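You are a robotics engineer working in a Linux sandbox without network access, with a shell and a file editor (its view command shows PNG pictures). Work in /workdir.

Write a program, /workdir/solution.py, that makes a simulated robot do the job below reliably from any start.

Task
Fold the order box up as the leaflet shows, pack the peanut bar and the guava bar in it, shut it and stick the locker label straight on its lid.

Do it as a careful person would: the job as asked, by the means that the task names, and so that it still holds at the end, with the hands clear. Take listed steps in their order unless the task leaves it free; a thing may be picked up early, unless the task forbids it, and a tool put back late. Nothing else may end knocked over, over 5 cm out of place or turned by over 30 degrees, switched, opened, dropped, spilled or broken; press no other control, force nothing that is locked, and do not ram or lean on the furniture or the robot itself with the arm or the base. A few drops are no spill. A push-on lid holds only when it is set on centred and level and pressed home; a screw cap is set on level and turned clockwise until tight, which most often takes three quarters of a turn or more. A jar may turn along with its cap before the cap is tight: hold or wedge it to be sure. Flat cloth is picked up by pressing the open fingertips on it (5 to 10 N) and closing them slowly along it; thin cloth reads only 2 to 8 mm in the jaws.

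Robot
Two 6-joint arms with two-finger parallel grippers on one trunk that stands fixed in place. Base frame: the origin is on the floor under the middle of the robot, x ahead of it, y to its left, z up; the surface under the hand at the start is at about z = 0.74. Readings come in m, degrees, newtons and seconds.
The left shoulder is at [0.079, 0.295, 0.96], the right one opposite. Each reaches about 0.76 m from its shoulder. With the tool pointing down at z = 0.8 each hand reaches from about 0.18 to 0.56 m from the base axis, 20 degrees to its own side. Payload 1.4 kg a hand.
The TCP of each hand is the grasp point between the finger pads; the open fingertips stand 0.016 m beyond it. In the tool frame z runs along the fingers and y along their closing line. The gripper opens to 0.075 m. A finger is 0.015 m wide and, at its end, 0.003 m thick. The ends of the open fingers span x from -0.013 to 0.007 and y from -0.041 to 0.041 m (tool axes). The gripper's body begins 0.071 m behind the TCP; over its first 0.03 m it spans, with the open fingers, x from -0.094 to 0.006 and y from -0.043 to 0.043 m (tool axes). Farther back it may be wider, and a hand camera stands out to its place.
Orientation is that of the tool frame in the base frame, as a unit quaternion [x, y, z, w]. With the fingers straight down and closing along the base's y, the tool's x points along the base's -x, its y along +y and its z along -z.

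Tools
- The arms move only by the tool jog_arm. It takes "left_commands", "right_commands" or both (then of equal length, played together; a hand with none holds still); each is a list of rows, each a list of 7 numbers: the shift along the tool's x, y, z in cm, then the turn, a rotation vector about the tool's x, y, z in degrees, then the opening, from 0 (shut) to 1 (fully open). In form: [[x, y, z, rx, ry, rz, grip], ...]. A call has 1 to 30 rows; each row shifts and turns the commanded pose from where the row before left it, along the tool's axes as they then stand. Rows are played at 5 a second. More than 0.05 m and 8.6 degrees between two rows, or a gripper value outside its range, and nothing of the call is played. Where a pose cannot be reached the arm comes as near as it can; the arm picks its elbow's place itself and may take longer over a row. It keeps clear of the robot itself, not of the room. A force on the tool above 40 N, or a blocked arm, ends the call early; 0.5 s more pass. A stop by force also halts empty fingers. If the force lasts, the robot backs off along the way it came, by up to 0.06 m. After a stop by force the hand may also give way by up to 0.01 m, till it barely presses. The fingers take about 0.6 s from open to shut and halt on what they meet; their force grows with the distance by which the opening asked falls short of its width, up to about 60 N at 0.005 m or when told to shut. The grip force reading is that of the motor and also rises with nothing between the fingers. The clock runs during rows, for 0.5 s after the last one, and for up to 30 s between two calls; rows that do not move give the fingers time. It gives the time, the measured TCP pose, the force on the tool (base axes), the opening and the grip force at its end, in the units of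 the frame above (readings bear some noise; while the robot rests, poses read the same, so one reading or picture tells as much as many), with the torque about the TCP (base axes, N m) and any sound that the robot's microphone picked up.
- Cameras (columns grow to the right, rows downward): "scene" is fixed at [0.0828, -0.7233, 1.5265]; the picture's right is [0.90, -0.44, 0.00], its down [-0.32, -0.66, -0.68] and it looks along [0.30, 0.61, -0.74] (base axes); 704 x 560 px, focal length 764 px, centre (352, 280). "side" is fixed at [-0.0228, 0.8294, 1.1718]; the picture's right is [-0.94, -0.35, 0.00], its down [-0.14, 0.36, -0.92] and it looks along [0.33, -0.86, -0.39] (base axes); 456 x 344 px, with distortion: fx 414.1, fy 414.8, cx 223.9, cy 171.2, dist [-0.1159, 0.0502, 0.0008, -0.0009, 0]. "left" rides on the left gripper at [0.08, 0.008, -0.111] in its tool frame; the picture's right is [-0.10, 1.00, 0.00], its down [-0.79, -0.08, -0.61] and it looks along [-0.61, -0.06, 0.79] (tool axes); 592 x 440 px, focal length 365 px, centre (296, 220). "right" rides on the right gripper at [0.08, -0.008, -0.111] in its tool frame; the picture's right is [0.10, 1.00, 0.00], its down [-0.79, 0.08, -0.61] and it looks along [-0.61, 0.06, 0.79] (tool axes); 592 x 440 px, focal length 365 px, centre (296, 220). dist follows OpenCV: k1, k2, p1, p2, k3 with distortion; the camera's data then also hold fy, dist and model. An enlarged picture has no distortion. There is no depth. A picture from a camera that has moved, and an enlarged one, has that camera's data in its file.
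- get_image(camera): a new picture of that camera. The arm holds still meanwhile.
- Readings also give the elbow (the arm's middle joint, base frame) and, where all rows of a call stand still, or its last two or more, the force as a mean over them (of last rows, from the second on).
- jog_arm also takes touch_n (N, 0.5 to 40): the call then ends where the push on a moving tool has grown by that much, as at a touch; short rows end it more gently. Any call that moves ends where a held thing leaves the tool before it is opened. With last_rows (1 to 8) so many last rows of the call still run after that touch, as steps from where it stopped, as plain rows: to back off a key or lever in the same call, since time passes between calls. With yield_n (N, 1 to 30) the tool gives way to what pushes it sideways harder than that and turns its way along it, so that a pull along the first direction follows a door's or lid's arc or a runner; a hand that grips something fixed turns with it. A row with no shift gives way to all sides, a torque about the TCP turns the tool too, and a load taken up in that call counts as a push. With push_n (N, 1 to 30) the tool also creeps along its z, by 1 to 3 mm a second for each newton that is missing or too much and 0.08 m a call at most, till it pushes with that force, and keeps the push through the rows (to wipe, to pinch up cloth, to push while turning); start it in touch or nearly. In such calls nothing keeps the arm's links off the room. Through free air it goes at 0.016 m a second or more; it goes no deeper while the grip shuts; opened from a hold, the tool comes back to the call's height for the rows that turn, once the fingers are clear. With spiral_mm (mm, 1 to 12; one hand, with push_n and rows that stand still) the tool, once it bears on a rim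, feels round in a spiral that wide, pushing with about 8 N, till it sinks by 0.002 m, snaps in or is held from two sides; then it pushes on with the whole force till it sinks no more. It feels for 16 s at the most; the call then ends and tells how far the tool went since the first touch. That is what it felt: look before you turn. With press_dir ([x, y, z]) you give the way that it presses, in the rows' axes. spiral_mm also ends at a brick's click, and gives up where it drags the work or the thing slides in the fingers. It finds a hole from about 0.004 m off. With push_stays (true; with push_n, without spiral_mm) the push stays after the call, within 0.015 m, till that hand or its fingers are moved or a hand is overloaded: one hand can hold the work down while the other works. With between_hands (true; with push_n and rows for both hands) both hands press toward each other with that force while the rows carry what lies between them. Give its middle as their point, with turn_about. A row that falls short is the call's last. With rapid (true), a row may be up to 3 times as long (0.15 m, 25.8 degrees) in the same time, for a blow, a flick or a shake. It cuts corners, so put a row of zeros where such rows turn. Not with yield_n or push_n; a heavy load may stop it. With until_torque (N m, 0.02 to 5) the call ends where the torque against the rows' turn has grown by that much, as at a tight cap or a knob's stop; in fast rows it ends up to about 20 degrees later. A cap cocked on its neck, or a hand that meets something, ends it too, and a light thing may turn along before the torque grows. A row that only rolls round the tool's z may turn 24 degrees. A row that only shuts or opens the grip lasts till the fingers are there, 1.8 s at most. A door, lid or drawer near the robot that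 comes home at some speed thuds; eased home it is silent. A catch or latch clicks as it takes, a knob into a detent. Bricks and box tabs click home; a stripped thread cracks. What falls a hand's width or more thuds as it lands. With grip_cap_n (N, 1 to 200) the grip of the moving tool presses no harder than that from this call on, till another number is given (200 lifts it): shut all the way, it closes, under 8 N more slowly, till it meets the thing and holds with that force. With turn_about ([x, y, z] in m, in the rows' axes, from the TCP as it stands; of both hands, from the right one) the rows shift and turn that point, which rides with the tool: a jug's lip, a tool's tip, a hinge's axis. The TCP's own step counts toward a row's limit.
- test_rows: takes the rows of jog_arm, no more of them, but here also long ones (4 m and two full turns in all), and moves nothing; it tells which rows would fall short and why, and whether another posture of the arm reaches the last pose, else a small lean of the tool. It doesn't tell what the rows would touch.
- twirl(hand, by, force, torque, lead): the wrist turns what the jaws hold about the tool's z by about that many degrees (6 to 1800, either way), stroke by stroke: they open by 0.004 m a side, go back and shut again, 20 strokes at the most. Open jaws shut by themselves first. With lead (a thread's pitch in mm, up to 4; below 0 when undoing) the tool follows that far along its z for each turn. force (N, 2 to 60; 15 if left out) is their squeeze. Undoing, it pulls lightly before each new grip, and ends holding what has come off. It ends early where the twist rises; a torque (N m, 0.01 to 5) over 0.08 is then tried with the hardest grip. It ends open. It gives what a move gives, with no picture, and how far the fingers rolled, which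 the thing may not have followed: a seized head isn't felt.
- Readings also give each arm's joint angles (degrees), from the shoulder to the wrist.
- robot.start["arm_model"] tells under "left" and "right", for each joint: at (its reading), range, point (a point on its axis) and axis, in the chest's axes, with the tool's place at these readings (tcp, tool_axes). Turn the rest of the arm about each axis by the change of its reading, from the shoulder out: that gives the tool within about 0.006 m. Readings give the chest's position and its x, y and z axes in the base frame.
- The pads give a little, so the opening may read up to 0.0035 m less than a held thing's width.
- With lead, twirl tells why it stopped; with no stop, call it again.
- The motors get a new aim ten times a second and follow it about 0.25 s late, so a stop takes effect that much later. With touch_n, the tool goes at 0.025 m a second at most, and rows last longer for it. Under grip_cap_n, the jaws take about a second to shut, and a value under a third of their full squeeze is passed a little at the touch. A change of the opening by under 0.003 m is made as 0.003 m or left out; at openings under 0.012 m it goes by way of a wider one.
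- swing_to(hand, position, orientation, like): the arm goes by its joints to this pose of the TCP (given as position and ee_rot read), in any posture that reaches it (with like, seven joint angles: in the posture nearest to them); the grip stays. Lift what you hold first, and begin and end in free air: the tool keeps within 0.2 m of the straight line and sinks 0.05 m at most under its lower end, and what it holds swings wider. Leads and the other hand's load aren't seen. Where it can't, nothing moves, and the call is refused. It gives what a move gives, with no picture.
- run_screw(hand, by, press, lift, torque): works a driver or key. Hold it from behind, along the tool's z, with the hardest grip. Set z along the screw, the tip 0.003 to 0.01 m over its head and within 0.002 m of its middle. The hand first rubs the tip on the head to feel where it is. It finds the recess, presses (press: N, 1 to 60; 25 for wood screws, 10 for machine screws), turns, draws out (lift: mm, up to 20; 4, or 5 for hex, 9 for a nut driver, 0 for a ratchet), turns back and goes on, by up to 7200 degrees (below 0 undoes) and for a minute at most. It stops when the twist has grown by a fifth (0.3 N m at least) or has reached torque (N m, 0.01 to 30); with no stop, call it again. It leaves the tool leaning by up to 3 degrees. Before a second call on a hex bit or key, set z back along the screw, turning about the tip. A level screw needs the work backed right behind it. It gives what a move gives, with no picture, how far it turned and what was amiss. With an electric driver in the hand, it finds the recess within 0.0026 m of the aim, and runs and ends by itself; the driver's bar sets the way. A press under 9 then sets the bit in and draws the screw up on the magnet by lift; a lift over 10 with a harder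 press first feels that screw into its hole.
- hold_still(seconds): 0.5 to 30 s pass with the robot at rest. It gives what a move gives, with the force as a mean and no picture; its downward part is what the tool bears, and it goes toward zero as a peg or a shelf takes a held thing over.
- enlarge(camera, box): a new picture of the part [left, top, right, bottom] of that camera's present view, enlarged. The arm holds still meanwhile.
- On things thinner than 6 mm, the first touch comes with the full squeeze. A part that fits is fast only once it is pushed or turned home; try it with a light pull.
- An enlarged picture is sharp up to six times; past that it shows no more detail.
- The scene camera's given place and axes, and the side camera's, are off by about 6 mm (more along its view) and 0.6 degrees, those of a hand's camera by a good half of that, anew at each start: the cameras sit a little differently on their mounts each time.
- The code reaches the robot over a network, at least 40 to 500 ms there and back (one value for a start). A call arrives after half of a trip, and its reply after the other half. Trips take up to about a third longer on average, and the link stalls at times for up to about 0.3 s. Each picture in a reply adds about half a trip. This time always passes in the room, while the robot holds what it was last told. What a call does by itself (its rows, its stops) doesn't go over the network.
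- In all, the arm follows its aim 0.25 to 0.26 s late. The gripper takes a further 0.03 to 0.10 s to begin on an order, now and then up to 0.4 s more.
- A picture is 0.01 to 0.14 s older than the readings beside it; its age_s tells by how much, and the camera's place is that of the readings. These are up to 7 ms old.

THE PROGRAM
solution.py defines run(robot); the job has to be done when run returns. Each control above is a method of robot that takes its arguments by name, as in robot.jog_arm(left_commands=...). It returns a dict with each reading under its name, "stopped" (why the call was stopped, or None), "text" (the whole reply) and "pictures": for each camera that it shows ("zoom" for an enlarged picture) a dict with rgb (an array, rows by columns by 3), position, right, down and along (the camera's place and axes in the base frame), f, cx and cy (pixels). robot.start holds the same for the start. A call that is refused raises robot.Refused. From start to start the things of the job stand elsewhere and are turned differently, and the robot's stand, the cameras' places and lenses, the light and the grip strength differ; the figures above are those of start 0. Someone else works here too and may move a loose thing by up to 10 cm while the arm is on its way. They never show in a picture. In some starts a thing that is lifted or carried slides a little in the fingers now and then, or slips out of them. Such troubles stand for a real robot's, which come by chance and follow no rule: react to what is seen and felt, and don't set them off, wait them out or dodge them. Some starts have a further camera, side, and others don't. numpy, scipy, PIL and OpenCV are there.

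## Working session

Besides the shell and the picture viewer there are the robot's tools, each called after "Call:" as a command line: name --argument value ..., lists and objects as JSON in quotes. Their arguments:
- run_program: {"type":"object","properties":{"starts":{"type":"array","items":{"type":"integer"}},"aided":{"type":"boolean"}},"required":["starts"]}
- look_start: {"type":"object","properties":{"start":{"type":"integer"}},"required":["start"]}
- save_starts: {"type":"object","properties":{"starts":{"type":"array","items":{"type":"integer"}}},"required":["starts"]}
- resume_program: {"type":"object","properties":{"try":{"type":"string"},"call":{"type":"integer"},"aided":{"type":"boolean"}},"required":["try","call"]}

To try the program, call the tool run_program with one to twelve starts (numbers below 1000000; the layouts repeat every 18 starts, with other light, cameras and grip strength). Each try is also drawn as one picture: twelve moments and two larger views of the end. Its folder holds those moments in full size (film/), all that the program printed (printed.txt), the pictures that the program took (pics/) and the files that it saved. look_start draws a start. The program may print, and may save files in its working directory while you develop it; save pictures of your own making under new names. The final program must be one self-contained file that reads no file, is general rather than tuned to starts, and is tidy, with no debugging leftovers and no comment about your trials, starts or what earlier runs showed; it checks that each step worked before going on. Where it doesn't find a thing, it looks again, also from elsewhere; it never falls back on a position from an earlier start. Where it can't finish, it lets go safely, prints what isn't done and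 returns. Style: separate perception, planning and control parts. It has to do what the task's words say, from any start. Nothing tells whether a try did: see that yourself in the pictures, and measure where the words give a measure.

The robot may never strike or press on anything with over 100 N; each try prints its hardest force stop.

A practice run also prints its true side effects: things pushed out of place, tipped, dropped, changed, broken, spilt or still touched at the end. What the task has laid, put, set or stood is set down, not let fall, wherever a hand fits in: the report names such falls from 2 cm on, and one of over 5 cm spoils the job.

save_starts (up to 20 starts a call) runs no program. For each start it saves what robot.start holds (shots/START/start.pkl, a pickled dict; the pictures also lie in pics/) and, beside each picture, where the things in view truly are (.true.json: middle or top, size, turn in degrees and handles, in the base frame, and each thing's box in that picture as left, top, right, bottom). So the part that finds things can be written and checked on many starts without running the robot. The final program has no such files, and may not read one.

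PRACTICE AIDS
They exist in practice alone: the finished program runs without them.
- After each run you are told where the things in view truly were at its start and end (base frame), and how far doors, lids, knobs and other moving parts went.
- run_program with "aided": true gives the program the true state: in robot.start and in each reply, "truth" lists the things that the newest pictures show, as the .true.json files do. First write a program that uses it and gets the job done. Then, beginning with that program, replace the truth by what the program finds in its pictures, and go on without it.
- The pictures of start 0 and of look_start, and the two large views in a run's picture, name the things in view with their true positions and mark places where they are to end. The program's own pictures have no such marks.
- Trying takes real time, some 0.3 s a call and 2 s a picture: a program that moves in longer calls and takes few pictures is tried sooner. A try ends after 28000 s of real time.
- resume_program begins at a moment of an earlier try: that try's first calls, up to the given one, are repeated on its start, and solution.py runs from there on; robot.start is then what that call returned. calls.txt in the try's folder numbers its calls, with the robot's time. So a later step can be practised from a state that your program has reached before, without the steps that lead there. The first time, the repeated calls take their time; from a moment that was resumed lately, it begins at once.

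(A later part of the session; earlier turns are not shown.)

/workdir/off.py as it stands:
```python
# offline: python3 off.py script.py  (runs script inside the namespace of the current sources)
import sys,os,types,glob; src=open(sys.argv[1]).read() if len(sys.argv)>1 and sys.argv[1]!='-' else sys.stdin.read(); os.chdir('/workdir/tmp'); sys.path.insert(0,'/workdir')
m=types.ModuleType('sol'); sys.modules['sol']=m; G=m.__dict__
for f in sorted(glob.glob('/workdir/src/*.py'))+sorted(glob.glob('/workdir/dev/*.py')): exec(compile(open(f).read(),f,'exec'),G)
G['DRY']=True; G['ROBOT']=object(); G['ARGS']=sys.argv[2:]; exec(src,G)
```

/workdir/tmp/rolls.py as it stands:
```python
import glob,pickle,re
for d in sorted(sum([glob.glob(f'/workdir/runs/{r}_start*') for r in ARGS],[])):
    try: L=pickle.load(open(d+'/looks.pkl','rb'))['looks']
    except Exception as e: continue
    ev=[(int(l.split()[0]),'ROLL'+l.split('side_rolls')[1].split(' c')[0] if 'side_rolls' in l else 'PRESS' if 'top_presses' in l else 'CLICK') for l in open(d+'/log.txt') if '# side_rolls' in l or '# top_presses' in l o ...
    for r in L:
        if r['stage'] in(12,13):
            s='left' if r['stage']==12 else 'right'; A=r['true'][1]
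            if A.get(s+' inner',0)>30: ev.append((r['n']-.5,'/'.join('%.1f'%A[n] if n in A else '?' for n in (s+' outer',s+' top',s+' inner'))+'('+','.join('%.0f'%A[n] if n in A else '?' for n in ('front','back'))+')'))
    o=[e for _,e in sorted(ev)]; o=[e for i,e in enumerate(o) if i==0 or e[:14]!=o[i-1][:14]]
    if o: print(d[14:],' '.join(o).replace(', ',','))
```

```bash
cd /workdir && python3 sm.py 103 19 19 80 89 74 81 82 77; ls runs/103_start80 | head; grep -E '^19 ' runs/103_start80/trace.txt | cut -c1-200 | head -60
```

```text
S74: [19]; #814 lid_shuts L 25 c0.4 front:5@9; regain left 6,-4,1; front=88?; front=90 back=91 lid=78 tuck=126(!135); box 385,63,0.3 lid=85? tuck=109?; DONE; FINAL label -3,-0,57 yaw -2 tilt 2 lw=96 lt=87 rw=96; 1343s real 2112 cpu 112 pics 465
S77: [19]; #796 lid_shuts L 25 c0.7 front:5@9 margin7; box 379,66,-1.5 back=91 lid=74 tuck=132(!99); box 385,65,-1.7 front=88? lid=85? tuck=94?; **20@847 the label isn't in the fingers; **20@932 the label isn't seen; **20@998 the label isn't seen; **20@998 EXC; FINAL label -35,-312,178 yaw 1 tilt 92 lw=95 lt=87; 1388s real 2130 cpu 114 pics 530
S80: [19]; BOXTO 384,45,30.0; #756 box_returns R c0.0; front=90; box 381,44,30.1 front=89?; #774 lid_shuts L 25 c0.5 front:5@9; box 380,42,30.1 back=91 lid=79 tuck=124(!91); **19@798 the tuck flap isn't inside the front wall; box 389,58,19.9 back=88? lid=47? tuck=77?; BOXTO 384,45,30.0; #807 lid_shuts L 35 c1.1; box 413,66,14.0 back=91 lid=77; **19@838 the tuck flap isn't inside the front wall; box 421,75,9.1 back=73? lid=43(!68) tuck=78(!52) lw=95(!100); BOXTO 384,45,0.0; #847 lid_shuts R 25 c0.7; back=90(!73) lid=43(!68) tuck=78(!53); back=90(!72) lid=43(!69) tuck=78(!52) rw=96(!107); box 436,80,16.0 lid=58 tuck=127; **19@876 the tuck flap isn't inside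 the front wall; **19@876 EXC; 1367s real 2095 cpu 109 pics 458
S81: **1@170 out of reach; **12@576 the tabs didn't click into their slots; [19]; #855 lid_shuts L 25 c0.3; front=90 back=91 lid=73 tuck=131(!108); regain left 4,1,5; box 383,29,-3.6 front=88? lid=91? tuck=89?; DONE; FINAL label -0,2,57 yaw -2 tilt 2 rw=96; 1554s real 2276 cpu 156 pics 485
S82: [19]; BOXTO 376,105,30.0; #835 box_returns L c0.0; box 378,104,29.6; #851 lid_shuts L 25 c0.4 front:5@9; front=88?; box 374,94,30.2 front=89 back=91 lid=73 tuck=136(!119); lid=91 tuck=91? rw=95?; DONE; FINAL label 1,3,57 yaw 0 tilt 2 lw=96; 1591s real 2313 cpu 120 pics 464
S89: [19]; BOXTO 388,105,0.0; #882 box_returns L c0.0; box 385,105,-0.3; #898 lid_shuts L 25 c0.5 front:5@9; box 407,102,-3.7 back=91 lid=79 tuck=79; **19@922 the tuck flap isn't inside the front wall; lid=46 tuck=65; BOXTO 388,105,0.0; #931 lid_shuts R 25 c1.5 front:2@7; box 433,101,8.1 E-10.7,0.1,0.3 front=90(!99) back=81? lid=78(!87); **19@960 the tuck flap isn't inside the front wall; box 442,101,8.0 back=91(!82) lid=47(!61) tuck=65(!49) rw=97?; BOXTO 388,105,0.0; #969 lid_shuts R 35 c0.8; lid=47(!53) tuck=65(!56); box 478,108,22.8 E-4.3,1.5,-1.0 back=90? lid=70; **19@1002 the tuck flap isn't inside the front wall; **19@1002 EXC; 1485s real 2226 cpu 139 pics 507
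calls.txt
ck_0.pkl
ck_1.pkl
ck_10.pkl
ck_11.pkl
ck_12.pkl
ck_13.pkl
ck_14.pkl
ck_15.pkl
ck_16.pkl
19 761 r8 |R -57,36,37 e1,-2,-1 p0,0,0 f-0,0,0 F-1,-0,3 o35
19 762 r2 |R -57,37,36 e1,-1,-2 p0,0,0 f-0,0,1 F-1,-4,2 o35
19 763 r4 |R -56,38,36 e2,-0,-2 p0,0,0 f-0,-0,1 F0,-0,1 o3
19 764 r10 |R -62,37,37 e-3,-3,-1 p0,0,0 f1,0,0 F5,10,-1 o3
19 765 r2 |R -61,36,37 e-1,-4,-1 p0,0,0 f1,0,0 F5,9,-2 o3
19 766 r2 |R -59,37,38 e0,-2,-0 p0,0,0 f1,0,0 F-2,-5,-4 o3
19 767 r4 |R -54,38,40 e4,2,2 p0,0,0 f0,0,-0 F-1,-3,-2 o34
19 768 r1 |R -54,38,40 e4,2,2 p0,0,0 f0,0,-0 F-1,-4,-2 o34
19 769 r7 |R -58,35,90 e3,-1,2 p0,0,0 f-1,-0,-0 F1,-1,-3 o34
19 779 r6 |L 55,29,192 e-2,0,-0 p0,0,0 f0,-0,-0 F1,1,4 o55 || lid=-1 tuck=72
19 781 r5 |L 50,30,169 e-2,2,-0 p0,0,-2 f0,-0,-3 F1,1,5 o44 || lid=-1 tuck=98
19 783 r3 |L 44,30,159 e-3,1,0 p0,0,-4 f1,-0,-5 F4,-0,4 o32 || lid=1 tuck=115
19 785 r3 |L 42,30,145 e-3,1,-4 p0,0,-3 f1,0,-3 F1,1,6 o29 || lid=3 tuck=135
19 787 r6 |L 29,29,143 e7,5,6 p0,0,-2 f0,-2,-5 F7,-0,4 o30 || lid=8 tuck=132
19 789 r6 |L 9,26,127 e9,3,10 p0,0,-1 f-0,-3,-7 F6,-0,6 o35 || lid=22 tuck=132
19 791 r6 |L -20,25,98 e-3,-5,3 p0,0,-1 f2,-1,-7 F3,-1,2 o36 || lid=54 tuck=126
19 793 r6 |L -30,25,67 e-4,-6,-4 p0,0,-1 f2,0,-3 F0,-1,5 o36 || lid=79 tuck=124
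19 799 r2 |L -29,26,67 e1,0,0 p0,0,0 f-1,-0,0 F1,2,4 o36
19 800 r4 |L -27,25,70 e3,1,4 p0,0,0 f-0,-0,-1 F-0,1,6 o51
19 801 r1 |L -27,25,70 e3,1,4 p0,0,0 f-0,-0,-1 F0,1,6 o51
19 802 r8 |L -60,51,114 e-0,-1,1 p0,0,0 f1,0,-1 F4,-4,-1 o51
19 813 r11 |R -21,-90,56 e-2,-2,-6 p0,0,-14 f0,-1,-12 F2,-1,16 o61
19 818 r6 |L -17,29,139 e-2,-0,-0 p0,0,0 f0,-0,-0 F1,1,3 o62 |R -21,-89,56 e-2,-2,-6 p0,0,-14 f0,-1,-12 F2,-2,15 o61 || lid=46 tuck=78
19 820 r2 |L -15,27,140 e-0,-1,0 p0,0,0 f-0,-0,0 F0,-0,3 o62 || lid=46 tuck=78
19 822 r3 |L -9,30,126 e-3,1,-2 p2,1,-2 f2,1,-1 F-7,2,0 o52 |R -21,-89,56 e-3,-2,-6 p-1,-0,-14 f-1,-1,-12 F2,-1,16 o61 || lid=46 tuck=93
19 824 r2 |L -9,30,120 e-3,1,-1 p3,1,-3 f3,1,-3 F-2,-3,6 o39 |R -22,-89,56 e-4,-1,-7 p-1,-0,-14 f-1,-2,-12 F0,-2,16 o61 || lid=49 tuck=108
19 826 r2 |L -7,30,111 e-6,-0,-2 p2,1,-2 f4,1,-3 F-3,-2,5 o37 |R -22,-89,56 e-4,-1,-7 p-1,-0,-14 f-1,-2,-12 F0,-1,13 o61 || lid=53 tuck=116 B3.9,1.9,-2.9
19 828 r9 |R -17,-87,105 e1,2,3 p0,0,0 f0,-0,-1 F-0,-0,-4 o61
19 831 r6 |L -13,27,92 e4,1,3 p0,0,-1 f2,-1,-3 F5,-2,-0 o36 || lid=67 tuck=81 B25.4,9.3,-5.8
19 833 r4 |L -19,26,75 e3,-1,2 p0,0,-1 f0,-0,-1 F1,1,4 o36 || lid=77 tuck=78 B25.4,9.3,-5.8
19 839 r1 |L -47,21,75 e0,-0,0 p0,0,0 f-0,-0,0 F-1,0,4 o36
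19 840 r4 |L -46,20,75 e1,-1,1 p0,0,0 f-1,0,0 F-2,1,3 o51
19 841 r1 |L -46,20,75 e1,-1,1 p0,0,0 f-1,0,0 F-1,1,2 o51
19 842 r8 |L -79,51,119 e0,-2,4 p0,0,0 f3,-1,-4 F5,-2,-1 o51
19 853 r11 |L -19,89,62 e-1,0,-2 p0,0,-14 f-0,1,-14 F-2,0,17 o59
19 858 r6 |L -19,90,62 e-1,-0,-2 p0,0,-14 f-0,1,-14 F-2,1,17 o59 |R -19,-30,146 e1,-2,-0 p0,0,0 f0,0,-0 F1,1,3 o51 || lid=43 tuck=78
19 860 r4 |L -20,89,61 e-2,-1,-2 p-1,-0,-14 f-2,2,-13 F2,4,16 o59 |R -5,-30,136 e-0,-2,-2 p2,0,-2 f2,0,-1 F-10,-5,-0 o44 || lid=38 tuck=105
19 862 r4 |L -20,89,61 e-3,-1,-2 p-1,-0,-14 f-2,1,-13 F-0,2,16 o59 |R -9,-30,113 e-11,-4,-7 p3,0,-3 f4,1,-2 F-4,1,7 o35 || lid=50 tuck=128
19 864 r2 |L -20,89,61 e-2,-1,-3 p-1,-0,-14 f-2,2,-13 F1,1,13 o59 |R 7,-34,106 e0,-6,-5 p3,0,-2 f3,1,-1 F-9,-7,1 o32 || lid=48 tuck=132 B11.6,-1.0,5.9
19 866 r9 |L -18,87,110 e-0,-3,6 p0,0,0 f1,-0,-2 F-1,0,-3 o59
19 869 r2 |R 14,-31,110 e9,-2,1 p0,0,-1 f-0,1,-0 F7,6,-1 o31 || lid=46 tuck=130 B20.1,3.1,7.4
19 871 r4 |R -4,-31,95 e1,-3,1 p0,0,-1 f2,2,-1 F5,4,-1 o31 || lid=58 tuck=127 B14.8,4.4,6.9
```

```bash
cd /workdir && for s in 89 74 77 81 82; do echo S$s; grep -E '^19 ' runs/103_start$s/trace.txt | grep '||' | cut -c1-200 | head -26; done
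```

```text
S89
19 903 r6 |L 59,27,202 e-0,-1,0 p0,0,0 f0,-0,-0 F9,-2,2 o49 || lid=-1 tuck=50
19 905 r5 |L 49,30,178 e-3,2,-2 p0,-0,-2 f0,-0,-2 F8,-1,3 o43 || lid=0 tuck=79
19 907 r5 |L 42,30,158 e-4,2,-1 p1,-0,-4 f1,-0,-4 F7,-0,4 o33 || lid=2 tuck=112
19 909 r3 |L 36,30,153 e-8,2,4 p0,-0,-3 f2,-1,-6 F5,0,8 o30 || lid=6 tuck=116
19 911 r6 |L 20,30,147 e-0,2,9 p0,0,-2 f2,-3,-8 F4,1,8 o30 || lid=14 tuck=116
19 913 r6 |L 1,26,126 e1,-2,9 p0,0,-1 f2,-3,-9 F2,1,7 o27 || lid=34 tuck=109 B10.2,-2.9,-2.5
19 915 r6 |L -17,27,94 e-2,-1,-1 p0,-0,-1 f3,-1,-6 F4,-0,2 o36 || lid=61 tuck=99 B17.2,-3.6,-3.1
19 917 r6 |L -27,28,67 e-3,-0,-3 p0,-0,-1 f3,-1,-3 F-0,1,5 o35 || lid=80 tuck=79 B21.8,-3.9,-3.5
19 942 r6 |L -20,90,57 e-2,1,-5 p0,0,-14 f-0,1,-12 F-2,1,17 o60 |R -23,-29,140 e-1,-1,-2 p0,0,0 f-0,-0,0 F1,-0,3 o61 || lid=46 tuck=65
19 944 r4 |L -21,90,58 e-3,1,-5 p-1,0,-14 f-1,1,-12 F-1,1,14 o60 |R -13,-29,127 e1,-1,-2 p2,-0,-2 f2,-0,-1 F-10,-8,-0 o51 || lid=49 tuck=69
19 946 r3 |L -22,90,58 e-3,1,-5 p-1,0,-14 f-2,1,-12 F0,1,15 o60 |R -16,-29,114 e-6,-1,-4 p3,-0,-3 f4,-1,-2 F-3,1,6 o41 || lid=55 tuck=83
19 948 r2 |L -21,90,57 e-3,1,-5 p-1,0,-14 f-2,1,-12 F-1,-0,14 o60 |R -7,-34,107 e-2,-6,-3 p3,-0,-2 f3,0,-2 F-11,-6,2 o39 || lid=60 tuck=84 B11.1,-3.9,5.6
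19 953 r6 |R -17,-27,88 e4,1,3 p0,-0,-1 f1,0,-1 F5,6,-0 o38 || lid=70 tuck=65 B35.9,-1.9,11.6
19 955 r4 |R -22,-27,71 e3,1,2 p0,-0,-1 f0,0,-1 F-1,-1,5 o38 || lid=78 tuck=65 B35.9,-1.9,11.6
19 980 r6 |L -21,93,56 e-3,3,-5 p0,0,-14 f-0,0,-12 F-0,1,17 o60 |R -29,-30,142 e0,-2,-2 p0,0,0 f-0,0,0 F1,-1,4 o51 || lid=47 tuck=65
19 982 r4 |L -21,92,56 e-4,3,-5 p-1,-0,-14 f-1,0,-12 F2,1,17 o60 |R -16,-29,133 e1,-1,-1 p2,0,-2 f2,0,-1 F-10,-5,0 o45 || lid=49 tuck=74
19 984 r5 |L -21,92,56 e-4,3,-6 p-2,-0,-14 f-2,0,-12 F0,0,16 o60 |R -15,-30,109 e-7,-3,-7 p3,0,-2 f4,0,-2 F-12,-7,2 o36 || lid=60 tuck=99 B5.2,-2.0,1.9
19 986 r2 |L -21,92,56 e-3,2,-6 p-1,-0,-14 f-2,1,-12 F-1,0,16 o60 |R -4,-33,103 e-1,-5,-5 p3,0,-2 f4,1,-2 F-11,-6,3 o34 || lid=63 tuck=97 B17.7,-0.6,8.9
19 991 r3 |R -0,-28,104 e8,1,6 p0,0,-1 f1,1,-1 F7,4,0 o33 || lid=62 tuck=65 B41.6,6.3,16.9
19 993 r4 |R -12,-29,86 e4,-1,4 p0,0,-1 f1,2,-2 F5,5,-2 o33 || lid=70 tuck=65 B40.2,5.5,15.9
S74
19 821 r6 |L 56,28,194 e-1,-0,1 p0,0,0 f0,-0,-0 F9,-4,2 o54 || lid=-1 tuck=70
19 823 r5 |L 48,30,169 e-4,2,-2 p0,-0,-2 f1,-0,-2 F10,-2,3 o44 || lid=0 tuck=94
19 825 r3 |L 43,30,158 e-4,2,-1 p1,-0,-4 f1,-1,-4 F8,-2,4 o32 || lid=2 tuck=112
19 827 r3 |L 43,29,151 e-1,1,2 p0,-0,-3 f1,-1,-5 F8,-0,5 o30 || lid=3 tuck=126
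19 829 r6 |L 28,29,146 e7,1,8 p0,0,-2 f0,-2,-5 F7,0,5 o30 || lid=9 tuck=126
19 831 r6 |L 14,28,127 e14,-0,10 p0,0,-1 f-0,-3,-7 F7,1,6 o35 || lid=19 tuck=132
19 833 r6 |L -16,27,98 e-1,-1,3 p0,-0,-1 f2,-3,-7 F4,0,5 o35 || lid=52 tuck=129
19 835 r6 |L -26,27,67 e-3,-1,-4 p0,-0,-1 f1,-1,-2 F1,0,5 o35 || lid=78 tuck=126
19 841 r11 |L -31,26,60 e12,-2,-1 p0,0,-10 f-2,0,-8 F-1,-0,12 o64 || lid=91 tuck=88 B8.1,-0.7,0.2
19 843 dwell |L -31,26,59 e12,-2,-1 p0,0,-10 f-2,0,-7 F-1,0,11 o64 || lid=91 tuck=88 B8.1,-0.7,0.2
19 845 r13 |L -43,28,113 e-0,-0,1 p0,0,0 f0,-0,-1 F0,-0,-4 o64 || lid=91 tuck=88 B8.1,-0.7,0.2
S77
19 801 r6 |L 56,29,200 e-1,1,1 p0,0,0 f0,-0,-1 F9,-3,2 o52 || lid=-1 tuck=63
19 803 r2 |L 57,28,196 e-1,0,-2 p0,0,0 f-0,0,1 F10,-2,3 o52 || lid=-1 tuck=63
19 805 r5 |L 50,31,175 e-2,3,-1 p0,-0,-2 f1,-0,-3 F10,-2,3 o44 || lid=1 tuck=81
19 807 r4 |L 44,31,160 e-3,3,1 p1,-0,-4 f1,-1,-5 F8,0,5 o32 || lid=2 tuck=109
19 809 r3 |L 42,30,152 e-2,2,3 p0,-0,-3 f1,-1,-6 F4,1,7 o29 || lid=4 tuck=125
19 811 r6 |L 30,29,143 e9,1,5 p0,0,-2 f-0,-2,-5 F7,-0,5 o29 || lid=7 tuck=130
19 813 r6 |L 12,27,126 e12,-1,9 p0,0,-1 f-1,-2,-6 F7,0,4 o34 || lid=20 tuck=133
19 815 r6 |L -11,25,101 e4,-3,6 p0,-0,-1 f1,-2,-7 F5,0,5 o35 || lid=45 tuck=134
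19 817 r6 |L -25,25,71 e-2,-3,0 p0,-0,-1 f2,-1,-5 F1,2,6 o35 || lid=74 tuck=132
19 823 r12 |L -27,26,60 e15,-2,-1 p0,0,-10 f-2,0,-7 F1,-2,11 o64 || lid=91 tuck=88 B6.3,-1.1,-0.3
19 825 dwell |L -28,26,60 e15,-2,-1 p0,0,-10 f-2,0,-7 F2,-1,11 o64 || lid=91 tuck=88 B6.3,-1.1,-0.3
19 827 r13 |L -42,28,113 e1,-0,1 p0,0,0 f0,0,-0 F-0,0,-4 o64 || lid=91 tuck=88 B5.8,-1.1,-0.0
S81
19 860 r6 |L 59,29,200 e0,1,2 p0,0,0 f1,-1,-1 F10,-4,2 o52 || lid=-1 tuck=62
19 862 r5 |L 51,32,175 e-2,4,-0 p0,-0,-2 f1,-1,-3 F8,-3,4 o45 || lid=-0 tuck=86
19 864 r4 |L 44,31,159 e-4,3,-0 p1,-0,-4 f2,-1,-5 F7,-3,4 o32 || lid=2 tuck=112
19 866 r3 |L 44,31,155 e-1,3,5 p0,-0,-3 f2,-2,-6 F6,-2,5 o29 || lid=2 tuck=122
19 868 r6 |L 30,30,146 e9,1,7 p0,0,-2 f1,-2,-6 F7,-2,5 o29 || lid=8 tuck=128
19 870 r6 |L 15,26,128 e14,-2,10 p0,0,-1 f-0,-3,-7 F7,-1,5 o34 || lid=17 tuck=135
19 872 r6 |L -9,25,104 e5,-3,8 p0,-0,-1 f2,-3,-8 F4,-2,5 o36 || lid=42 tuck=134
19 874 r6 |L -25,26,72 e-2,-2,1 p0,-0,-1 f4,-2,-5 F0,0,6 o36 || lid=72 tuck=132
19 880 r12 |L -28,27,60 e14,-2,-1 p0,0,-10 f-1,0,-8 F2,-1,12 o64 || lid=91 tuck=88 B8.6,0.5,-0.6
19 882 dwell |L -28,27,60 e14,-2,-1 p0,0,-10 f-1,0,-8 F3,-2,11 o64 || lid=91 tuck=88 B8.6,0.5,-0.6
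19 884 r13 |L -39,30,116 e3,2,4 p0,0,0 f0,-1,-3 F0,0,-2 o64 || lid=91 tuck=88 B8.6,0.5,-0.6
S82
19 856 r6 |L 55,29,194 e-2,0,0 p0,0,0 f0,-0,-0 F1,2,2 o56 || lid=-1 tuck=70
19 858 r5 |L 48,31,167 e-4,1,-4 p0,0,-2 f1,-0,-2 F1,1,5 o44 || lid=0 tuck=98
19 860 r3 |L 41,31,158 e-6,1,-1 p0,0,-4 f1,-0,-4 F5,-0,4 o32 || lid=2 tuck=113
19 862 r3 |L 42,30,144 e-2,1,-5 p0,0,-3 f1,0,-2 F-2,1,4 o29 || lid=2 tuck=135
19 864 r6 |L 29,29,141 e8,6,3 p0,0,-2 f-0,-2,-3 F6,0,4 o30 || lid=8 tuck=133
19 866 r6 |L 7,21,127 e10,-3,10 p0,0,-1 f-0,-2,-5 F4,1,4 o36 || lid=17 tuck=135 B-4.3,-10.0,0.4
19 868 r6 |L -15,20,103 e4,-7,8 p0,0,-1 f2,-1,-7 F3,-0,5 o36 || lid=42 tuck=136 B-4.3,-10.0,0.4
19 870 r6 |L -29,20,70 e-1,-10,-0 p0,0,-1 f1,1,-3 F0,1,6 o36 || lid=73 tuck=136 B-4.3,-10.0,0.4
19 876 r11 |L -33,24,61 e10,2,0 p0,0,-10 f-2,-1,-9 F1,1,12 o64 || lid=91 tuck=88
19 878 dwell |L -33,25,61 e10,2,0 p0,0,-10 f-2,-1,-9 F0,1,12 o64 || lid=91 tuck=88
19 880 r13 |L -41,26,114 e2,-1,3 p0,0,0 f0,-1,-2 F-1,1,-4 o64 || lid=91 tuck=88
```

```bash
cd /workdir && cat src/g0_body.py src/g1_hands.py
```

```text
# ==============================================================================================
# CONTROL: the soft arms, aimed so that the fingertips go where they should
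# ==============================================================================================

BREAKAWAY = 0.15  # degrees of travel over which a joint's friction turns round


def trailing(side, q, slip):
    """The degrees by which each joint trails its command when it has last moved that way."""
    load = AS_BUILT[side].gravity_torque(q)
    band = [0.43, 0.27, 0.32, 0.85, 0.82, 0.68] + np.abs(load) * [0, 0.14, 0.14, 0.27, 0.49, 0]
    return band * slip + [-0.09, 0.07, -0.28, 0.22, -0.03, -0.01] + load * [0, -0.03, -0.01, -0.09, -0.34, 0]


def read_pose(reply, side):
    """Where the motors say that the fingertips are."""
    return pose(Rotation.from_quat(reply[side + "_ee_rot"]).as_matrix(), reply[side + "_position"]) @ TCP_TO_TIP


class Arm:
    def __init__(self, side, reply):
        self.side, self.built = side, AS_BUILT[side]
        self.model = ArmModel(side, inv(read_pose(reply, side)) @ camera_pose(reply["pictures"][side]))
        self.slip = np.zeros(6)  # the way in which each joint has last moved
        self.vigour = 1.0  # the share of a planned push that it gives
        self.read(reply)
        self.aimed_opening = min(self.opening, WIDEST)
        self.restart()

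    def read(self, reply):
        q = joints_from_reading(self.side, reply[self.side + "_joint angles"])
        J = self.built.jacobian(q, TCP_TO_TIP[2, 3])
        finer = np.array(reply[self.side + "_position"]) - (self.built.forward(q) @ TIP_TO_TCP)[:3, 3]
        self.q = q + np.degrees(J.T @ np.linalg.solve(J @ J.T + 0.002 * np.eye(3), finer))
        self.opening, self.reading = reply[self.side + "_opening"], read_pose(reply, self.side)

    def restart(self):
        self.command, self.slip, self.trim, self.push = self.reading, np.zeros(6), np.zeros(6), np.zeros(3)
        self.aim, self.aimed_q = self.tip, self.q.copy()

    @property
    def chain(self):
        return self.model.chain

    @property
    def true_joints(self):
        return self.q + self.model.error(self.q, self.slip)

    @property
    def tip(self):
        return self.chain.forward(self.true_joints)

    def command_for(self, tip, push):
        """The pose to ask for so that, past friction and give, the tips get there with that force."""
        q = self.chain.inverse(tip)
        q = q - self.model.error(q, np.zeros(6))
        self.slip = np.clip(self.slip + (q - self.aimed_q) / BREAKAWAY, -1, 1)
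        self.aim, self.aimed_q, self.push = tip, q, push
        lead = trailing(self.side, q, self.slip) - self.model.play * self.slip + self.trim
        return self.built.forward(np.clip(q + lead + self.vigour * push @ self.built.give(q), JOINT_LOW - 3, JOINT_HIGH + 3))

    def make_up(self, share, most=4.0):
        """Trims the command by a share of what the joints lack, up to so many newtons' worth."""
        miss = share * (self.aimed_q - self.q - self.model.play * self.slip)
        slip = np.clip(self.slip + miss / BREAKAWAY, -1, 1)
        trim, self.slip = self.trim + miss - (slip - self.slip) * BREAKAWAY, slip
        force = np.linalg.lstsq(self.built.give(self.q).T, trim, rcond=None)[0]
        self.trim = trim / max(1.0, np.linalg.norm(force) / most)

    def exerted(self):
        """The force of the fingertips, judged by how far the joints trail their commands."""
        lag = self.built.inverse(self.command) - self.q - trailing(self.side, self.q, self.slip)
        return np.linalg.lstsq(self.built.give(self.q).T, lag, rcond=None)[0]


class Body:
    """Both arms and the cameras."""

    def __init__(self, robot):
        self.robot = robot
        self.arms = {side: Arm(side, robot.start) for side in SIDES}
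        self.heard = ""

    def call(self, name, **arguments):
        reply = getattr(self.robot, name)(**arguments)
        if "left_position" in reply:
            for arm in self.arms.values():
                arm.read(reply)
            self.heard += reply["text"]
        return reply

    def follow(self, **steps):
        """Leads one hand, or both together, through their steps."""
        now = {side: Step(self.arms[side].aim, self.arms[side].aimed_opening, self.arms[side].push) for side in steps}
        course = []
        for goals in zip(*steps.values()):
            goals = dict(zip(steps, goals))
            count = 1
            for side, goal in goals.items():
                distance, angle = gap(now[side].tip, goal.tip)
                change = np.linalg.norm((goal.push - now[side].push) * [1, 1, 0.25])
                count = max(count, *np.ceil([distance / goal.pace, angle / 7, change / 1.5,
                                             abs(goal.opening - now[side].opening) / 0.025]).astype(int))
            course += [{side: Step(blend(now[side].tip, goal.tip, s), (1 - s) * now[side].opening + s * goal.opening,
                                   (1 - s) * now[side].push + s * goal.push) for side, goal in goals.items()}
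                       for s in np.arange(1, count + 1) / count]
            now = goals
        if any(np.isnan(self.arms[side].chain.inverse(np.array([goals[side].tip for goals in course]))).any() for side in steps):
            raise Failure("out of the arm's reach")
        while course:
            course = course[self._play(course):]

    def _rows(self, goals):
        """The rows that take each hand on to its goal."""
        ends = {side: (self.arms[side].command, self.arms[side].command_for(goal.tip, goal.push))
                for side, goal in goals.items()}
        count = max(int(max(distance / 0.048, angle / 8.3)) + 1 for distance, angle in (gap(*e) for e in ends.values()))
        rows = [{} for _ in range(count)]
        for side, (start, end) in ends.items():
            arm = self.arms[side]
            arm.aimed_opening = float(np.clip(goals[side].opening, 0, WIDEST))
            for i, row in enumerate(rows):
                command = blend(start, end, (i + 1) / count)
                change, arm.command = TCP_TO_TIP @ inv(arm.command) @ command @ TIP_TO_TCP, command
                row[side] = [*(100 * change[:3, 3]).tolist(), *np.degrees(log_rot(change[:3, :3])).tolist(),
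                             arm.aimed_opening / WIDEST]
        return rows

    def _play(self, course):
        """Plays as much of the course as one call takes and tells how many of its goals that was."""
        rows, reached = [], []
        while len(rows) < 26 and len(set(reached)) < len(course):
            more = self._rows(course[len(set(reached))])
            rows, reached = rows + more, reached + [len(set(reached)) + 1] * len(more)
        reply = self.call("jog_arm", **{side + "_commands": [row[side] for row in rows] for side in course[0]})
        if not reply["stopped"] and "out of reach" not in reply["text"]:
            return reached[-1]
        for side in course[0]:
            if not self.regain(side) and "%s hand" % OTHER[side] not in reply["text"]:
                self.arms[side].restart()
        stop = re.search(r"row (\d+) \((left|right) hand\).*?(left the tool|force on the tool)", reply["stopped"] or "")
        if not stop or (stop[3] == "force on the tool" and not self._ease(stop[2], course)):
            raise Failure("a move ended early: %s" % (reply["stopped"] or "out of reach"))
        return reached[min(int(stop[1]), len(rows)) - 1]

    def _ease(self, side, course):
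        """Lets a hand press less hard if it only holds the work down; tells whether it does."""
        self.arms[side].vigour *= 0.75
        return len(course[0]) == 2 and self.arms[side].vigour > 0.5 and gap(course[0][side].tip, course[-1][side].tip)[0] < 1e-4

    def regain(self, side):
        """Makes the commanded pose known again, as is needed after a move that was cut short; tells whether that worked."""
        arm = self.arms[side]
        tcp, here = arm.reading @ TIP_TO_TCP, arm.reading
        try:
            self.call("swing_to", hand=side, position=tcp[:3, 3].tolist(), like=joints_to_reading(side, arm.q),
                      orientation=Rotation.from_matrix(tcp[:3, :3]).as_quat().tolist())
        except self.robot.Refused:
            return False
        arm.restart()
        arm.command = here
        return True

    def check_arrival(self, side):
        """In free air, a hand that rests far from its aim has another commanded pose than is thought."""
        arm = self.arms[side]
        goal = Step(arm.aim, arm.aimed_opening)
        if gap(arm.tip, arm.aim)[0] > 0.006 and self.regain(side):
            self.follow(**{side: [goal] * 2})

    def squeeze(self, side, force=200.0, opening=0.0, rows=4):
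        """Takes the fingers to this opening, with no more than this force from now on. What they hold is let go first."""
        arm, row = self.arms[side], [0.0] * 6 + [opening / WIDEST]
        if opening > arm.aimed_opening:
            self.call("jog_arm", **{side + "_commands": [row] * rows})
            rows = 1
        arm.aimed_opening = opening
        self.call("jog_arm", grip_cap_n=force, **{side + "_commands": [row] * rows})

    def settle(self, side, tolerance=0.002, tries=2):
        """In free air, trims the command until the tips are at their aim."""
        arm = self.arms[side]
        for _ in range(tries):
            if np.linalg.norm((arm.tip - arm.aim)[:3, 3] * [1, 1, 0.4]) < tolerance:
                break
            goal = Step(arm.aim, arm.aimed_opening)
            arm.make_up(0.6)
            try:
                self.follow(**{side: [goal] * 2})
            except Failure:
                return self.follow(**{side: [goal] * 2})
        arm.trim = np.zeros(6)
MIDDLE = np.array([0.38, 0.04, TABLE])  # of the work place


def lookout(side, bearing, distance=0.28):
    """A tip pose beside the work place from which the hand's camera looks over it."""
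    way = np.array([cos(bearing), SIGN[side] * sin(bearing), 0.0])
    return pose(hand(SIGN[side] * bearing + 180, 30 * way), MIDDLE + distance * way + 0.19 * Z)


def sections(move):
    """The steps of a move, parted after each one at which the outcome is checked."""
    ends = [0] + [i + 1 for i, step in enumerate(move.steps[:-1]) if step.check] + [None]
    return [move.steps[a:b] for a, b in zip(ends, ends[1:])]


class Hands:
    """Planned moves of the two hands."""

    def __init__(self, body, world):
        self.body, self.world, self.arms = body, world, body.arms
        self.planner = Planner(world, body.arms)
        self.holding, self.last_way = None, (None, None)
        self.rests = {side: self._rests(side) for side in SIDES}

    def _rests(self, side):
        """The lookouts at which an arm may wait, each at the cost of what it hides from the scene camera."""
        eye, chain, moves = self.body.robot.start["pictures"]["scene"]["position"], self.arms[side].chain, []
        spots = MIDDLE + np.array(list(product((-0.07, 0.07), (-0.15, 0, 0.15), (0, 0.12))))
        sight = spots[:, None] + unit(eye - spots)[:, None] * np.arange(0, 0.8, 0.02)[:, None]
        for bearing, distance in product(range(70, 125, 10), (0.28, 0.34, 0.5, 0.62)):
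            tip = lookout(side, bearing, distance)
            room = ball_gaps((sight, 0.0), arm_balls(chain, np.nan_to_num(chain.inverse(tip)), WIDEST))
            moves.append(Move(side, [Step(tip, WIDEST)], 5 * np.mean(room < 0) + ((bearing - 95) / 50) ** 2 + distance + 2 * (distance > 0.4)))
        return moves

    def travel(self, side, goal, opening=None, load=None):
        arm = self.arms[side]
        opening = arm.aimed_opening if opening is None else opening
        joints, _ = self.planner.way(side, goal, max(opening, arm.opening), load)
        tips = arm.chain.forward(joints)
        progress = np.r_[0, np.cumsum([max(d / 0.03, a / 6.5) for d, a in map(gap, tips[:-1], tips[1:])])]
        count = int(progress[-1]) + 2
        marks = np.r_[np.arange(1, count - 1), count - 1.3, count - 1] / (count - 1) * progress[-1]
        joints = np.array([np.interp(marks, progress, column) for column in joints.T]).T
        openings = np.interp(marks, [0, progress[-1] * 0.8 + 1e-9], [arm.aimed_opening, opening])
        arm.trim, arm.vigour = np.zeros(6), 1.0
        self.body.follow(**{side: [Step(tip, o, pace=0.04) for tip, o in zip(arm.chain.forward(joints), openings)]})
        self.body.check_arrival(side)

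    def is_at(self, move):
        return gap(self.arms[move.side].aim, move.steps[0].tip)[0] < 0.01

    def rest(self, move):
        if not self.is_at(move):
            self.travel(move.side, move.steps[0].tip, WIDEST)

    def park(self, *sides):
        for side in sides:
            self.rest(self.planner.best(self.rests[side], ()))

    def approach(self, move):
        """Brings a hand to the start of its move; the other one gets out of its way unless it holds the box."""
        self.last_way = move.side, move.note
        if not self.holding:
            self.rest(self.planner.best_beside(self.rests[OTHER[move.side]], (), move, 0.05))
        self.travel(move.side, move.steps[0].tip, move.steps[0].opening)

    def with_present(self, holds):
        """The holds, and the one that is already taken if it is like one of them."""
        is_alike = self.holding and any((hold.side, hold.note) == (self.holding.side, self.holding.note) for hold in holds)
        return holds + [replace(self.holding, cost=-0.3)] if is_alike else holds

    def has_hold(self, hold):
        return bool(self.holding and hold) and self.holding.side == hold.side and self.holding.steps is hold.steps

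    def take_hold(self, hold):
        self.lead(hold.side, hold.steps)
        self.holding = hold

    def let_go(self):
        if self.holding:
            (first, *_, last), side, self.holding = self.holding.steps, self.holding.side, None
            opening = [Step(last.tip, first.opening, squeeze=FULL_GRIP)] * (first.opening != last.opening)
            self.lead(side, [Step(last.tip, last.opening), *opening, first])

    def withdraw(self, side):
        """Takes a hand off whatever it bears on or pinches."""
        arm = self.arms[side]
        if self.holding and self.holding.side == side:
            self.let_go()
        elif not any(map(self.is_at, self.rests[side])):
            tip, opening = arm.tip, min(arm.opening + 0.015, WIDEST)
            steps = [Step(tip, arm.aimed_opening), Step(tip, opening, squeeze=FULL_GRIP)]
            moves = [Move(side, steps + [Step(shifted(drawn_back(tip, s * back), s * up * Z), opening) for s in (0.5, 1.0)], -back)
                     for back, up in ((0.06, 0.0), (0.05, 0.02), (0.025, 0.04), (0.0, 0.05), (0.02, 0.0), (0.0, 0.02))]
            self.lead(side, self.planner.best(moves, None).steps)

    def lead(self, side, steps):
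        arm, stretch = self.arms[side], []
        for step, following in zip(steps, steps[1:] + [None]):
            self.world.bend(step.angles)
            if step.box is not None:
                self.world.box = step.box
            if step.squeeze:
                self.body.squeeze(side, step.squeeze, step.opening)
                continue
            stretch.append(step)
            if step.exact or step.dwell or step.tracked or not following or following.squeeze:
                arm.trim = arm.trim * stretch[0].tracked
                for part in [stretch] + [[step, step]] * bool(step.tracked and step.dwell):
                    self.body.follow(**{side: part}, **self._bracing(side, part))
                    if step.tracked:
                        arm.make_up(0.7)
                stretch = []
            if step.exact:
                self.body.settle(side)
            if step.dwell:
                self.body.call("hold_still", seconds=step.dwell)

    def _bracing(self, side, steps):
        """Steps for the holding hand, which takes up a part of the other's sideways push."""
        if not self.holding or self.holding.side == side:
            return {}
        held = self.holding.steps[-1]
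        pushes = [step.push * [0.5, 0.5, 0] for step in steps]
        return {OTHER[side]: [replace(held, push=held.push - p / max(1, np.linalg.norm(p) / 6)) for p in pushes]}
```

```bash
cd /workdir && python3 sm.py 103 2 11 72 79 84 85 74 | cut -c1-1500; grep -n "def ear_folds" -B12 -A32 src/f1_moves.py
```

```text
S72: **1@78 the peanut bar slipped out of the fingers; [2]; #158 front_wall_folds L c0.4; front=137 lfe=-4 rfe=-4; front=140 lfe=-10 rfe=-10; front=143 lfe=-17 rfe=-17; front=146 lfe=-26 rfe=-26; front=148 lfe=-32 rfe=-32; front=87? lfe=-19 rfe=-19; [3]; #203 back_wall_folds L c3.8; front=89; back=140 lbe=-7 rbe=-7; back=143 lbe=-13 rbe=-13; back=146 lbe=-21 rbe=-21; back=87? lbe=-12 rbe=-12; [4]; #243 ear_folds L c0.6; front=87? back=71? lbe=85; [5]; BOXTO 384,30,0.0; #284 box_returns L c0.0; front=89; box 382,32,-0.1; #300 ear_folds L c0.3; front=79? lfe=92?; [6]; #340 ear_folds R c0.5; rbe=83; [7]; #372 ear_folds R c0.8; rfe=91; [8]; [9]; [10]; #400 ear_folds R c0.2; front=80; box 384,32,0.5 back=66?; #428 ear_folds R c0.7; rbe=79?; box 389,31,1.9 rbe=83; #458 ear_folds R c0.7; **10@482 EXC; 805s real 1296 cpu 127 pics 235
S74: [2]; #195 front_wall_folds R c0.3; front=138 lfe=-6 rfe=-6; front=142 lfe=-14 rfe=-14; front=145 lfe=-24 rfe=-24; front=148 lfe=-30 rfe=-30; front=89? lfe=-17 rfe=-17; [3]; BOXTO 372,60,12.0; #235 box_returns L c0.0; box 373,58,11.2 front=87?; #250 back_wall_folds L c3.1; back=139 lid=3 lbe=-5 rbe=-5; back=144 lbe=-15 rbe=-15; back=147 lbe=-23 rbe=-23; back=88? lbe=-13 rbe=-16?; [4]; #287 ear_folds L c1.3; rbe=-13; back=74? lbe=85; [5]; #328 ear_folds L c0.8; lbe=82?; front=80? lfe=91 lbe=85; [6]; #367 ear_folds R c0.6; rbe=86?; [7]; #398 ear_folds R c0.6; rfe=91; [8]; [9]; [10]; [11]; DONE; FINAL label -3,-0,57 yaw -2 tilt 2 lw=96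 lt=87 rw=96; 1343s real 2112 cpu 112 pics 465
S79: **1@65 the peanut bar isn't in the fingers; [2]; #180 front_wall_folds R c0.3; regain right 2,3,10; front=139 lfe=-9 rfe=-9; front=143 lfe=-18 rfe=-18; front=147 lfe=-28 rfe=-28; lfe=-32 rfe=-32; front=89? lfe=-17 rfe=-17; [3]; BOXTO 372,30,-12.0; #222 box_returns L c0.0; box 371,32,-11.9; #240 back_wall_folds R c2.1; back=142 lbe=-11 rbe=-11; back=147 lbe=-24 rbe=-24; back=149 lbe=-31 rbe=-31; back=89? lbe=-18? rbe=-18; [4]; #277 ear_folds L c0.9; front=87?; back=74? lbe=84?; [5]; #318 ear_folds L c0.3; front=88; front=80? lfe=92; [6]; #358 ear_folds R c0.6; rbe=84; [7]; BOXTO 384,30,0.0; #386 box_returns L c0.0; box 381,27,-1.0; #403 ear_folds R c0.3; rfe=90; [8]; #433 ear_folds L c0.3; box 386,28,-2.1 back=67?; #461 ear_folds L c0.8; front=79?; box 391,28,-3.4 lbe=82?; #489 ear_folds L c0.9; front=81; regain left -4,-2,-5; front=79?; lbe=84?; [9]; [10]; #516 ear_folds R c0.2; front=81; front=79?; box 396,27,-2.0; #544 ear_folds R c0.7; front=81; front=79?; box 403,25,-0.2; front=80?; #572 ear_folds R c0.7; box 409,24,1.6; **10@598 EXC; 1292s real 1734 cpu 123 pics 295
S84: **1@93 the finger slipped off the front edge; [2]; #140 front_wall_folds R c0.3; front=139 lfe=-9 rfe=-9; front=142 lfe=-15 rfe=-15; front=146 lfe=-26(!-21) rfe=-26(!-21); front=148 lfe=-33 rfe=-33; front=90? lfe=-19 rfe=-19; [3]; BOXTO 372,35,12.0; #180 box_returns L c0.0; box 371,34,11.5; #196 back_wall_folds L c2.1; back=139 lbe=-6 rbe=-6; back=144 lbe=-16(!-11) rbe=-16; back=147 lbe=-25 rbe=-25; front=88? back=88? lbe=-16? rbe=-13; [4]; #233 ear_folds L c1.1; lbe=-13; back=77? lbe=81?; [5]; BOXTO 380,35,0.0; #274 box_returns L c0.0; box 381,35,0.6; #289 ear_folds L c0.2; front=77? lfe=97; [6]; BOXTO 380,65,12.0; #328 box_returns L c0.0; box 377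,62,11.0; #345 ear_folds R c1.2; back=70? rbe=85?; [7]; #377 ear_folds R c0.2; front=79? rfe=91; [8]; #406 ear_folds L c0.5 margin7; box 380,63,10.0 back=66? lbe=77; #434 ear_folds L c0.7; box 390,67,7.3 lbe=82; #462 ear_folds L c0.7; box 394,68,6.2; **8@486 EXC; 894s real 1357 cpu 86 pics 250
S85: [2]; #157 front_wall_folds R c0.3; regain left -7,1,2; front=139 lfe=-8 rfe=-8; front=144 lfe=-20 rfe=-20; front=147 lfe=-28 rfe=-28; front=88? lfe=-13 rfe=-13; [3]; BOXTO 372,30,-12.0; #194 box_returns L c0.0; box 372,32,-11.6; #210 back_wall_folds R c2.1; back=140 lbe=-8 rbe=-8; back=145 lbe=-19 rbe=-19; back=148 lbe=-28 rbe=-28; back=88? lbe=-16? rbe=-15; [4]; #247 ear_folds L c0.9; back=74? lbe=84?; [5]; #287 ear_folds L c0.2; front=78? lfe=93; [6]; #326 ear_folds R c0.6; box 368,35,-13.0 rbe=90; [7]; BOXTO 384,30,0.0; #354 box_returns L c0.0; box 382,28,-0.3; #369 ear_folds R c0.3; rfe=92; [8]; #398 ear_folds L c0.2; #426 ear_folds L c0.7; #454 ear_folds L c0.7; **8@480 EXC; 868s real 1321 cpu 77 pics 246
242-
243-
244-# An ear's angle, and the left hand's heading and lean as it sweeps it there, clear of lid and wing
245-EAR_SWEEPS = {"front": [(0, 60, -12, 0), (25, 45, -18, 0), (50, 30, -20, 8), (75, 15, -20, 16), (100, 15, -20, 24), (150, 15, -12, 24)],
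246-              "back": [(10, 10, -12, 48), (40, 10, -18, 48), (100, 30, -30, 48), (125, 40, -36, 48), (150, 50, -42, 42)]}
247-
248-
249-def looked_up(table, key):
250-    keys, *columns = zip(*table)
251-    return [np.interp(key, keys, column) for column in columns]
252-
253-
254:def ear_folds(world, name, goal):
255-    """Ways to sweep an ear round its upright crease with shut fingers, low down so that its wall isn't
256-    tipped over; at the back they pass under the wing."""
257-    side, wall, _ = name.split()
258-    rear, mirror = (1.0 if wall == "back" else -1.0), SIGN[side]
259-    course, moves = there_and_back(world.angles[name], goal, 22), []
260-    states = [{name: angle, wall: np.interp(angle, [0, 25, 100, 150], [world.angles[wall], 91, 89, 80])} for angle, _, _ in course]
261-    frames = [world.frames(**state)[name] for state in states]
262-    for turn, upright in product((0, -15, 15), (0, 8)):
263-        steps = []
264-        for (angle, effort, is_goal), state, frame in zip(course, states, frames):
265-            heading, ahead, out = looked_up(EAR_SWEEPS[wall], angle)
266-            R = world.box[:3, :3] @ hand(mirror * (heading + turn), (ahead + upright, mirror * out))
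267-            radius, height = looked_up([(30, 0.036, 0.015), (100, 0.033, 0.019)], angle)
268-            point = apply(frame, [rear * 0.075, mirror * 0.09, 0]) + radius * unit(mirror * frame[:3, 1] * [1, 1, 0])
269-            point[2] = TABLE + height
270-            tip = against(frame, name, standing(R, point), -unit(frame[:3, 2] * [1, 1, 0]))[0]
271-            steps.append(Step(tip, 0.0, 1.5 * effort * frame[:3, 2], state, dwell=is_goal * SETTING, tracked=effort == 1))
272-        first, last = (shifted(steps[i].tip, -0.012 * frames[i][:3, 2] * [1, 1, 0]) for i in (0, -1))
273-        clear = 0.035 * (Z + mirror * world.box[:3, 1])
274-        steps = [Step(shifted(first, clear)), Step(first, exact=True)] + steps
275-        rest = {**{ear: world.angles[ear] for ear in side_panels(side)[3:]}, wall: 80.0, name: KEPT * goal}
276-        steps += [Step(tip, angles=rest) for tip in (last, shifted(last, clear))]
277-        moves.append(Move(side, steps, abs(turn) / 30 + upright / 16, (turn, upright)))
278-    return moves
279-
280-
281-def side_lifts(world, side):
282-    hinge = Hinge(world, side + " outer")
283-    moves = []
284-    for flip, slant in product((1, -1), (-15, 0, 15)):
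285-        finger = OuterFinger(hinge, 121.8, 0.0, flip, slant)
286-        steps = finger.bite(11, 5.0)
```

```bash
cd /workdir && grep -E '^4 ' runs/103_start84/trace.txt | grep '||' | sed -E 's/\|R[^|]*//' | cut -c1-170 | head -16; python3 off.py tmp/rolls.py 099 103 2>&1 | tail -32 | cut -c1-200
```

```text
4 245 r5 |L 62,125,18 e-1,-2,2 p-1,-0,0 f0,-2,-1 F6,0,-4 o0 || lbe=11
4 247 r2 |L 47,126,18 e-1,0,2 p-1,-1,-0 f1,-3,-2 F6,3,-5 o0 || lbe=29
4 249 r2 |L 37,121,18 e0,0,1 p-1,-1,-0 f2,-4,-2 F4,4,-5 o0 || lbe=47
4 251 r2 |L 27,109,19 e-0,-1,1 p-0,-1,0 f2,-3,-1 F4,3,-5 o0 || lbe=67
4 253 r2 |L 22,97,20 e-1,-0,1 p0,-1,0 f3,-3,-1 F1,2,4 o0 || lbe=86
4 255 r2 |L 26,85,22 e1,1,2 p1,-1,-0 f3,-2,0 F2,3,4 o0 || back=85 lbe=105
4 257 r2 |L 35,73,23 e5,2,2 p1,-1,-0 f1,0,1 F2,2,2 o0 || back=82 lbe=123
4 259 r2 |L 39,63,22 e0,-1,2 p1,-0,-0 f1,1,1 F1,2,-5 o0 || back=77 lbe=139
4 261 r2 |L 40,64,21 e1,0,0 p1,-0,-0 f0,2,2 F-0,0,-5 o0 || back=77 lbe=139
4 263 dwell |L 39,63,21 e0,-1,1 p1,-0,-0 f0,3,2 F-0,2,-4 o0 || back=77 lbe=138
4 265 r15 |L 30,149,55 e4,1,1 p0,0,0 f1,-1,-0 F-0,-2,-5 o0 || lbe=82
099_start55 ROLL L (-1,24,-10,45) 89.7/74.9/104.1(89,?) PRESS 89.7/74.9/104.1(89,86) CLICK 89.5/89.6/89.6(89,?) ROLL R (1,24,-10,45) PRESS 89.6/78.5/100.6(89,88) CLICK
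099_start57 ROLL L (-1,24,-10,45) 89.8/70.4/108.5(?,?) PRESS 89.8/70.4/108.5(87,83) CLICK 89.5/88.3/90.9(?,?) ROLL R (1,24,-10,45) CLICK PRESS 89.6/81.6/97.6(89,89)
099_start58 ROLL L (-1,24,-10,45) CLICK 89.6/81.0/98.2(?,?) PRESS 89.6/81.0/98.2(88,88) 89.5/89.7/89.5(?,?) ROLL R (1,24,-10,45) 89.7/69.8/106.9(?,?) PRESS 89.7/69.8/106.9(88,88) 89.6/70.1/106.5(?,?) 
099_start60 ROLL L (-1,24,-10,45) 52.0/57.6/59.9(?,?) ROLL L (-1,24,-10,34) ?/57.6/59.9(90,87) 31.5/81.1/101.0(?,?) 34.4/83.5/98.3(?,?) ROLL L (-1,24,-10,45) 34.4/83.5/98.0(88,88) 31.3/80.8/101.0(?,?)
099_start65 ROLL L (-1,24,-10,45) CLICK 89.6/81.1/98.1(?,?) PRESS 89.6/81.1/98.1(88,90) 89.5/90.3/89.0(?,?) ROLL R (1,24,-10,34) CLICK 89.6/80.5/98.7(?,?) PRESS 89.6/80.5/98.7(89,90)
099_start70 ROLL L (-1,24,-10,45) 89.8/69.5/109.0(?,?) PRESS 89.8/69.5/109.0(88,87) 89.8/69.7/108.6(?,?) ROLL L (-1,24,-10,45) ?/?/108.6(88,87) ?/69.5/108.7(88,87) 89.8/69.5/108.9(?,?) PRESS 89.8/69.5
103_start74 ROLL L (-1,24,-10,45) CLICK 89.5/82.7/96.6(?,?) PRESS 89.5/82.7/96.6(88,88) 89.5/89.5/89.8(?,?) ROLL R (1,24,-10,45) PRESS 89.6/78.0/101.1(88,88) CLICK
103_start77 ROLL L (-1,24,-10,45) CLICK 89.6/81.0/98.2(?,?) PRESS 89.6/81.0/98.2(88,88) 89.5/89.2/90.0(?,?) ROLL R (1,24,-10,45) CLICK PRESS 89.6/81.2/98.0(89,89)
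103_start80 ROLL L (-1,24,-10,45) CLICK 89.6/81.8/97.5(?,?) PRESS 89.6/81.8/97.5(88,88) 89.5/89.9/89.4(?,?) ROLL R (1,24,-10,34) CLICK 89.6/82.2/97.1(?,?) PRESS 89.6/82.2/97.1(89,89) 89.5/89.3/90.0(?,
103_start81 ROLL L (-1,24,-10,45) 89.8/69.6/108.6(?,?) PRESS 89.8/69.6/108.6(87,87) 89.8/69.9/108.2(87,87) CLICK 89.6/80.9/98.3(?,?) PRESS 89.6/80.9/98.3(88,88) ROLL R (1,24,-10,34) CLICK 89.5/83.8/95
103_start82 ROLL L (-1,24,-10,45) CLICK 89.5/82.6/96.6(?,?) PRESS 89.5/82.6/96.6(88,88) 89.5/90.4/88.9(?,?) ROLL R (1,24,-10,34) CLICK PRESS 89.6/81.4/97.8(89,89)
103_start89 ROLL L (-1,24,-10,45) CLICK 89.6/81.4/97.8(?,?) PRESS 89.6/81.4/97.8(88,88) 89.5/90.4/88.9(?,?) ROLL R (1,24,-10,34) CLICK PRESS 89.6/82.2/97.0(89,89)
```

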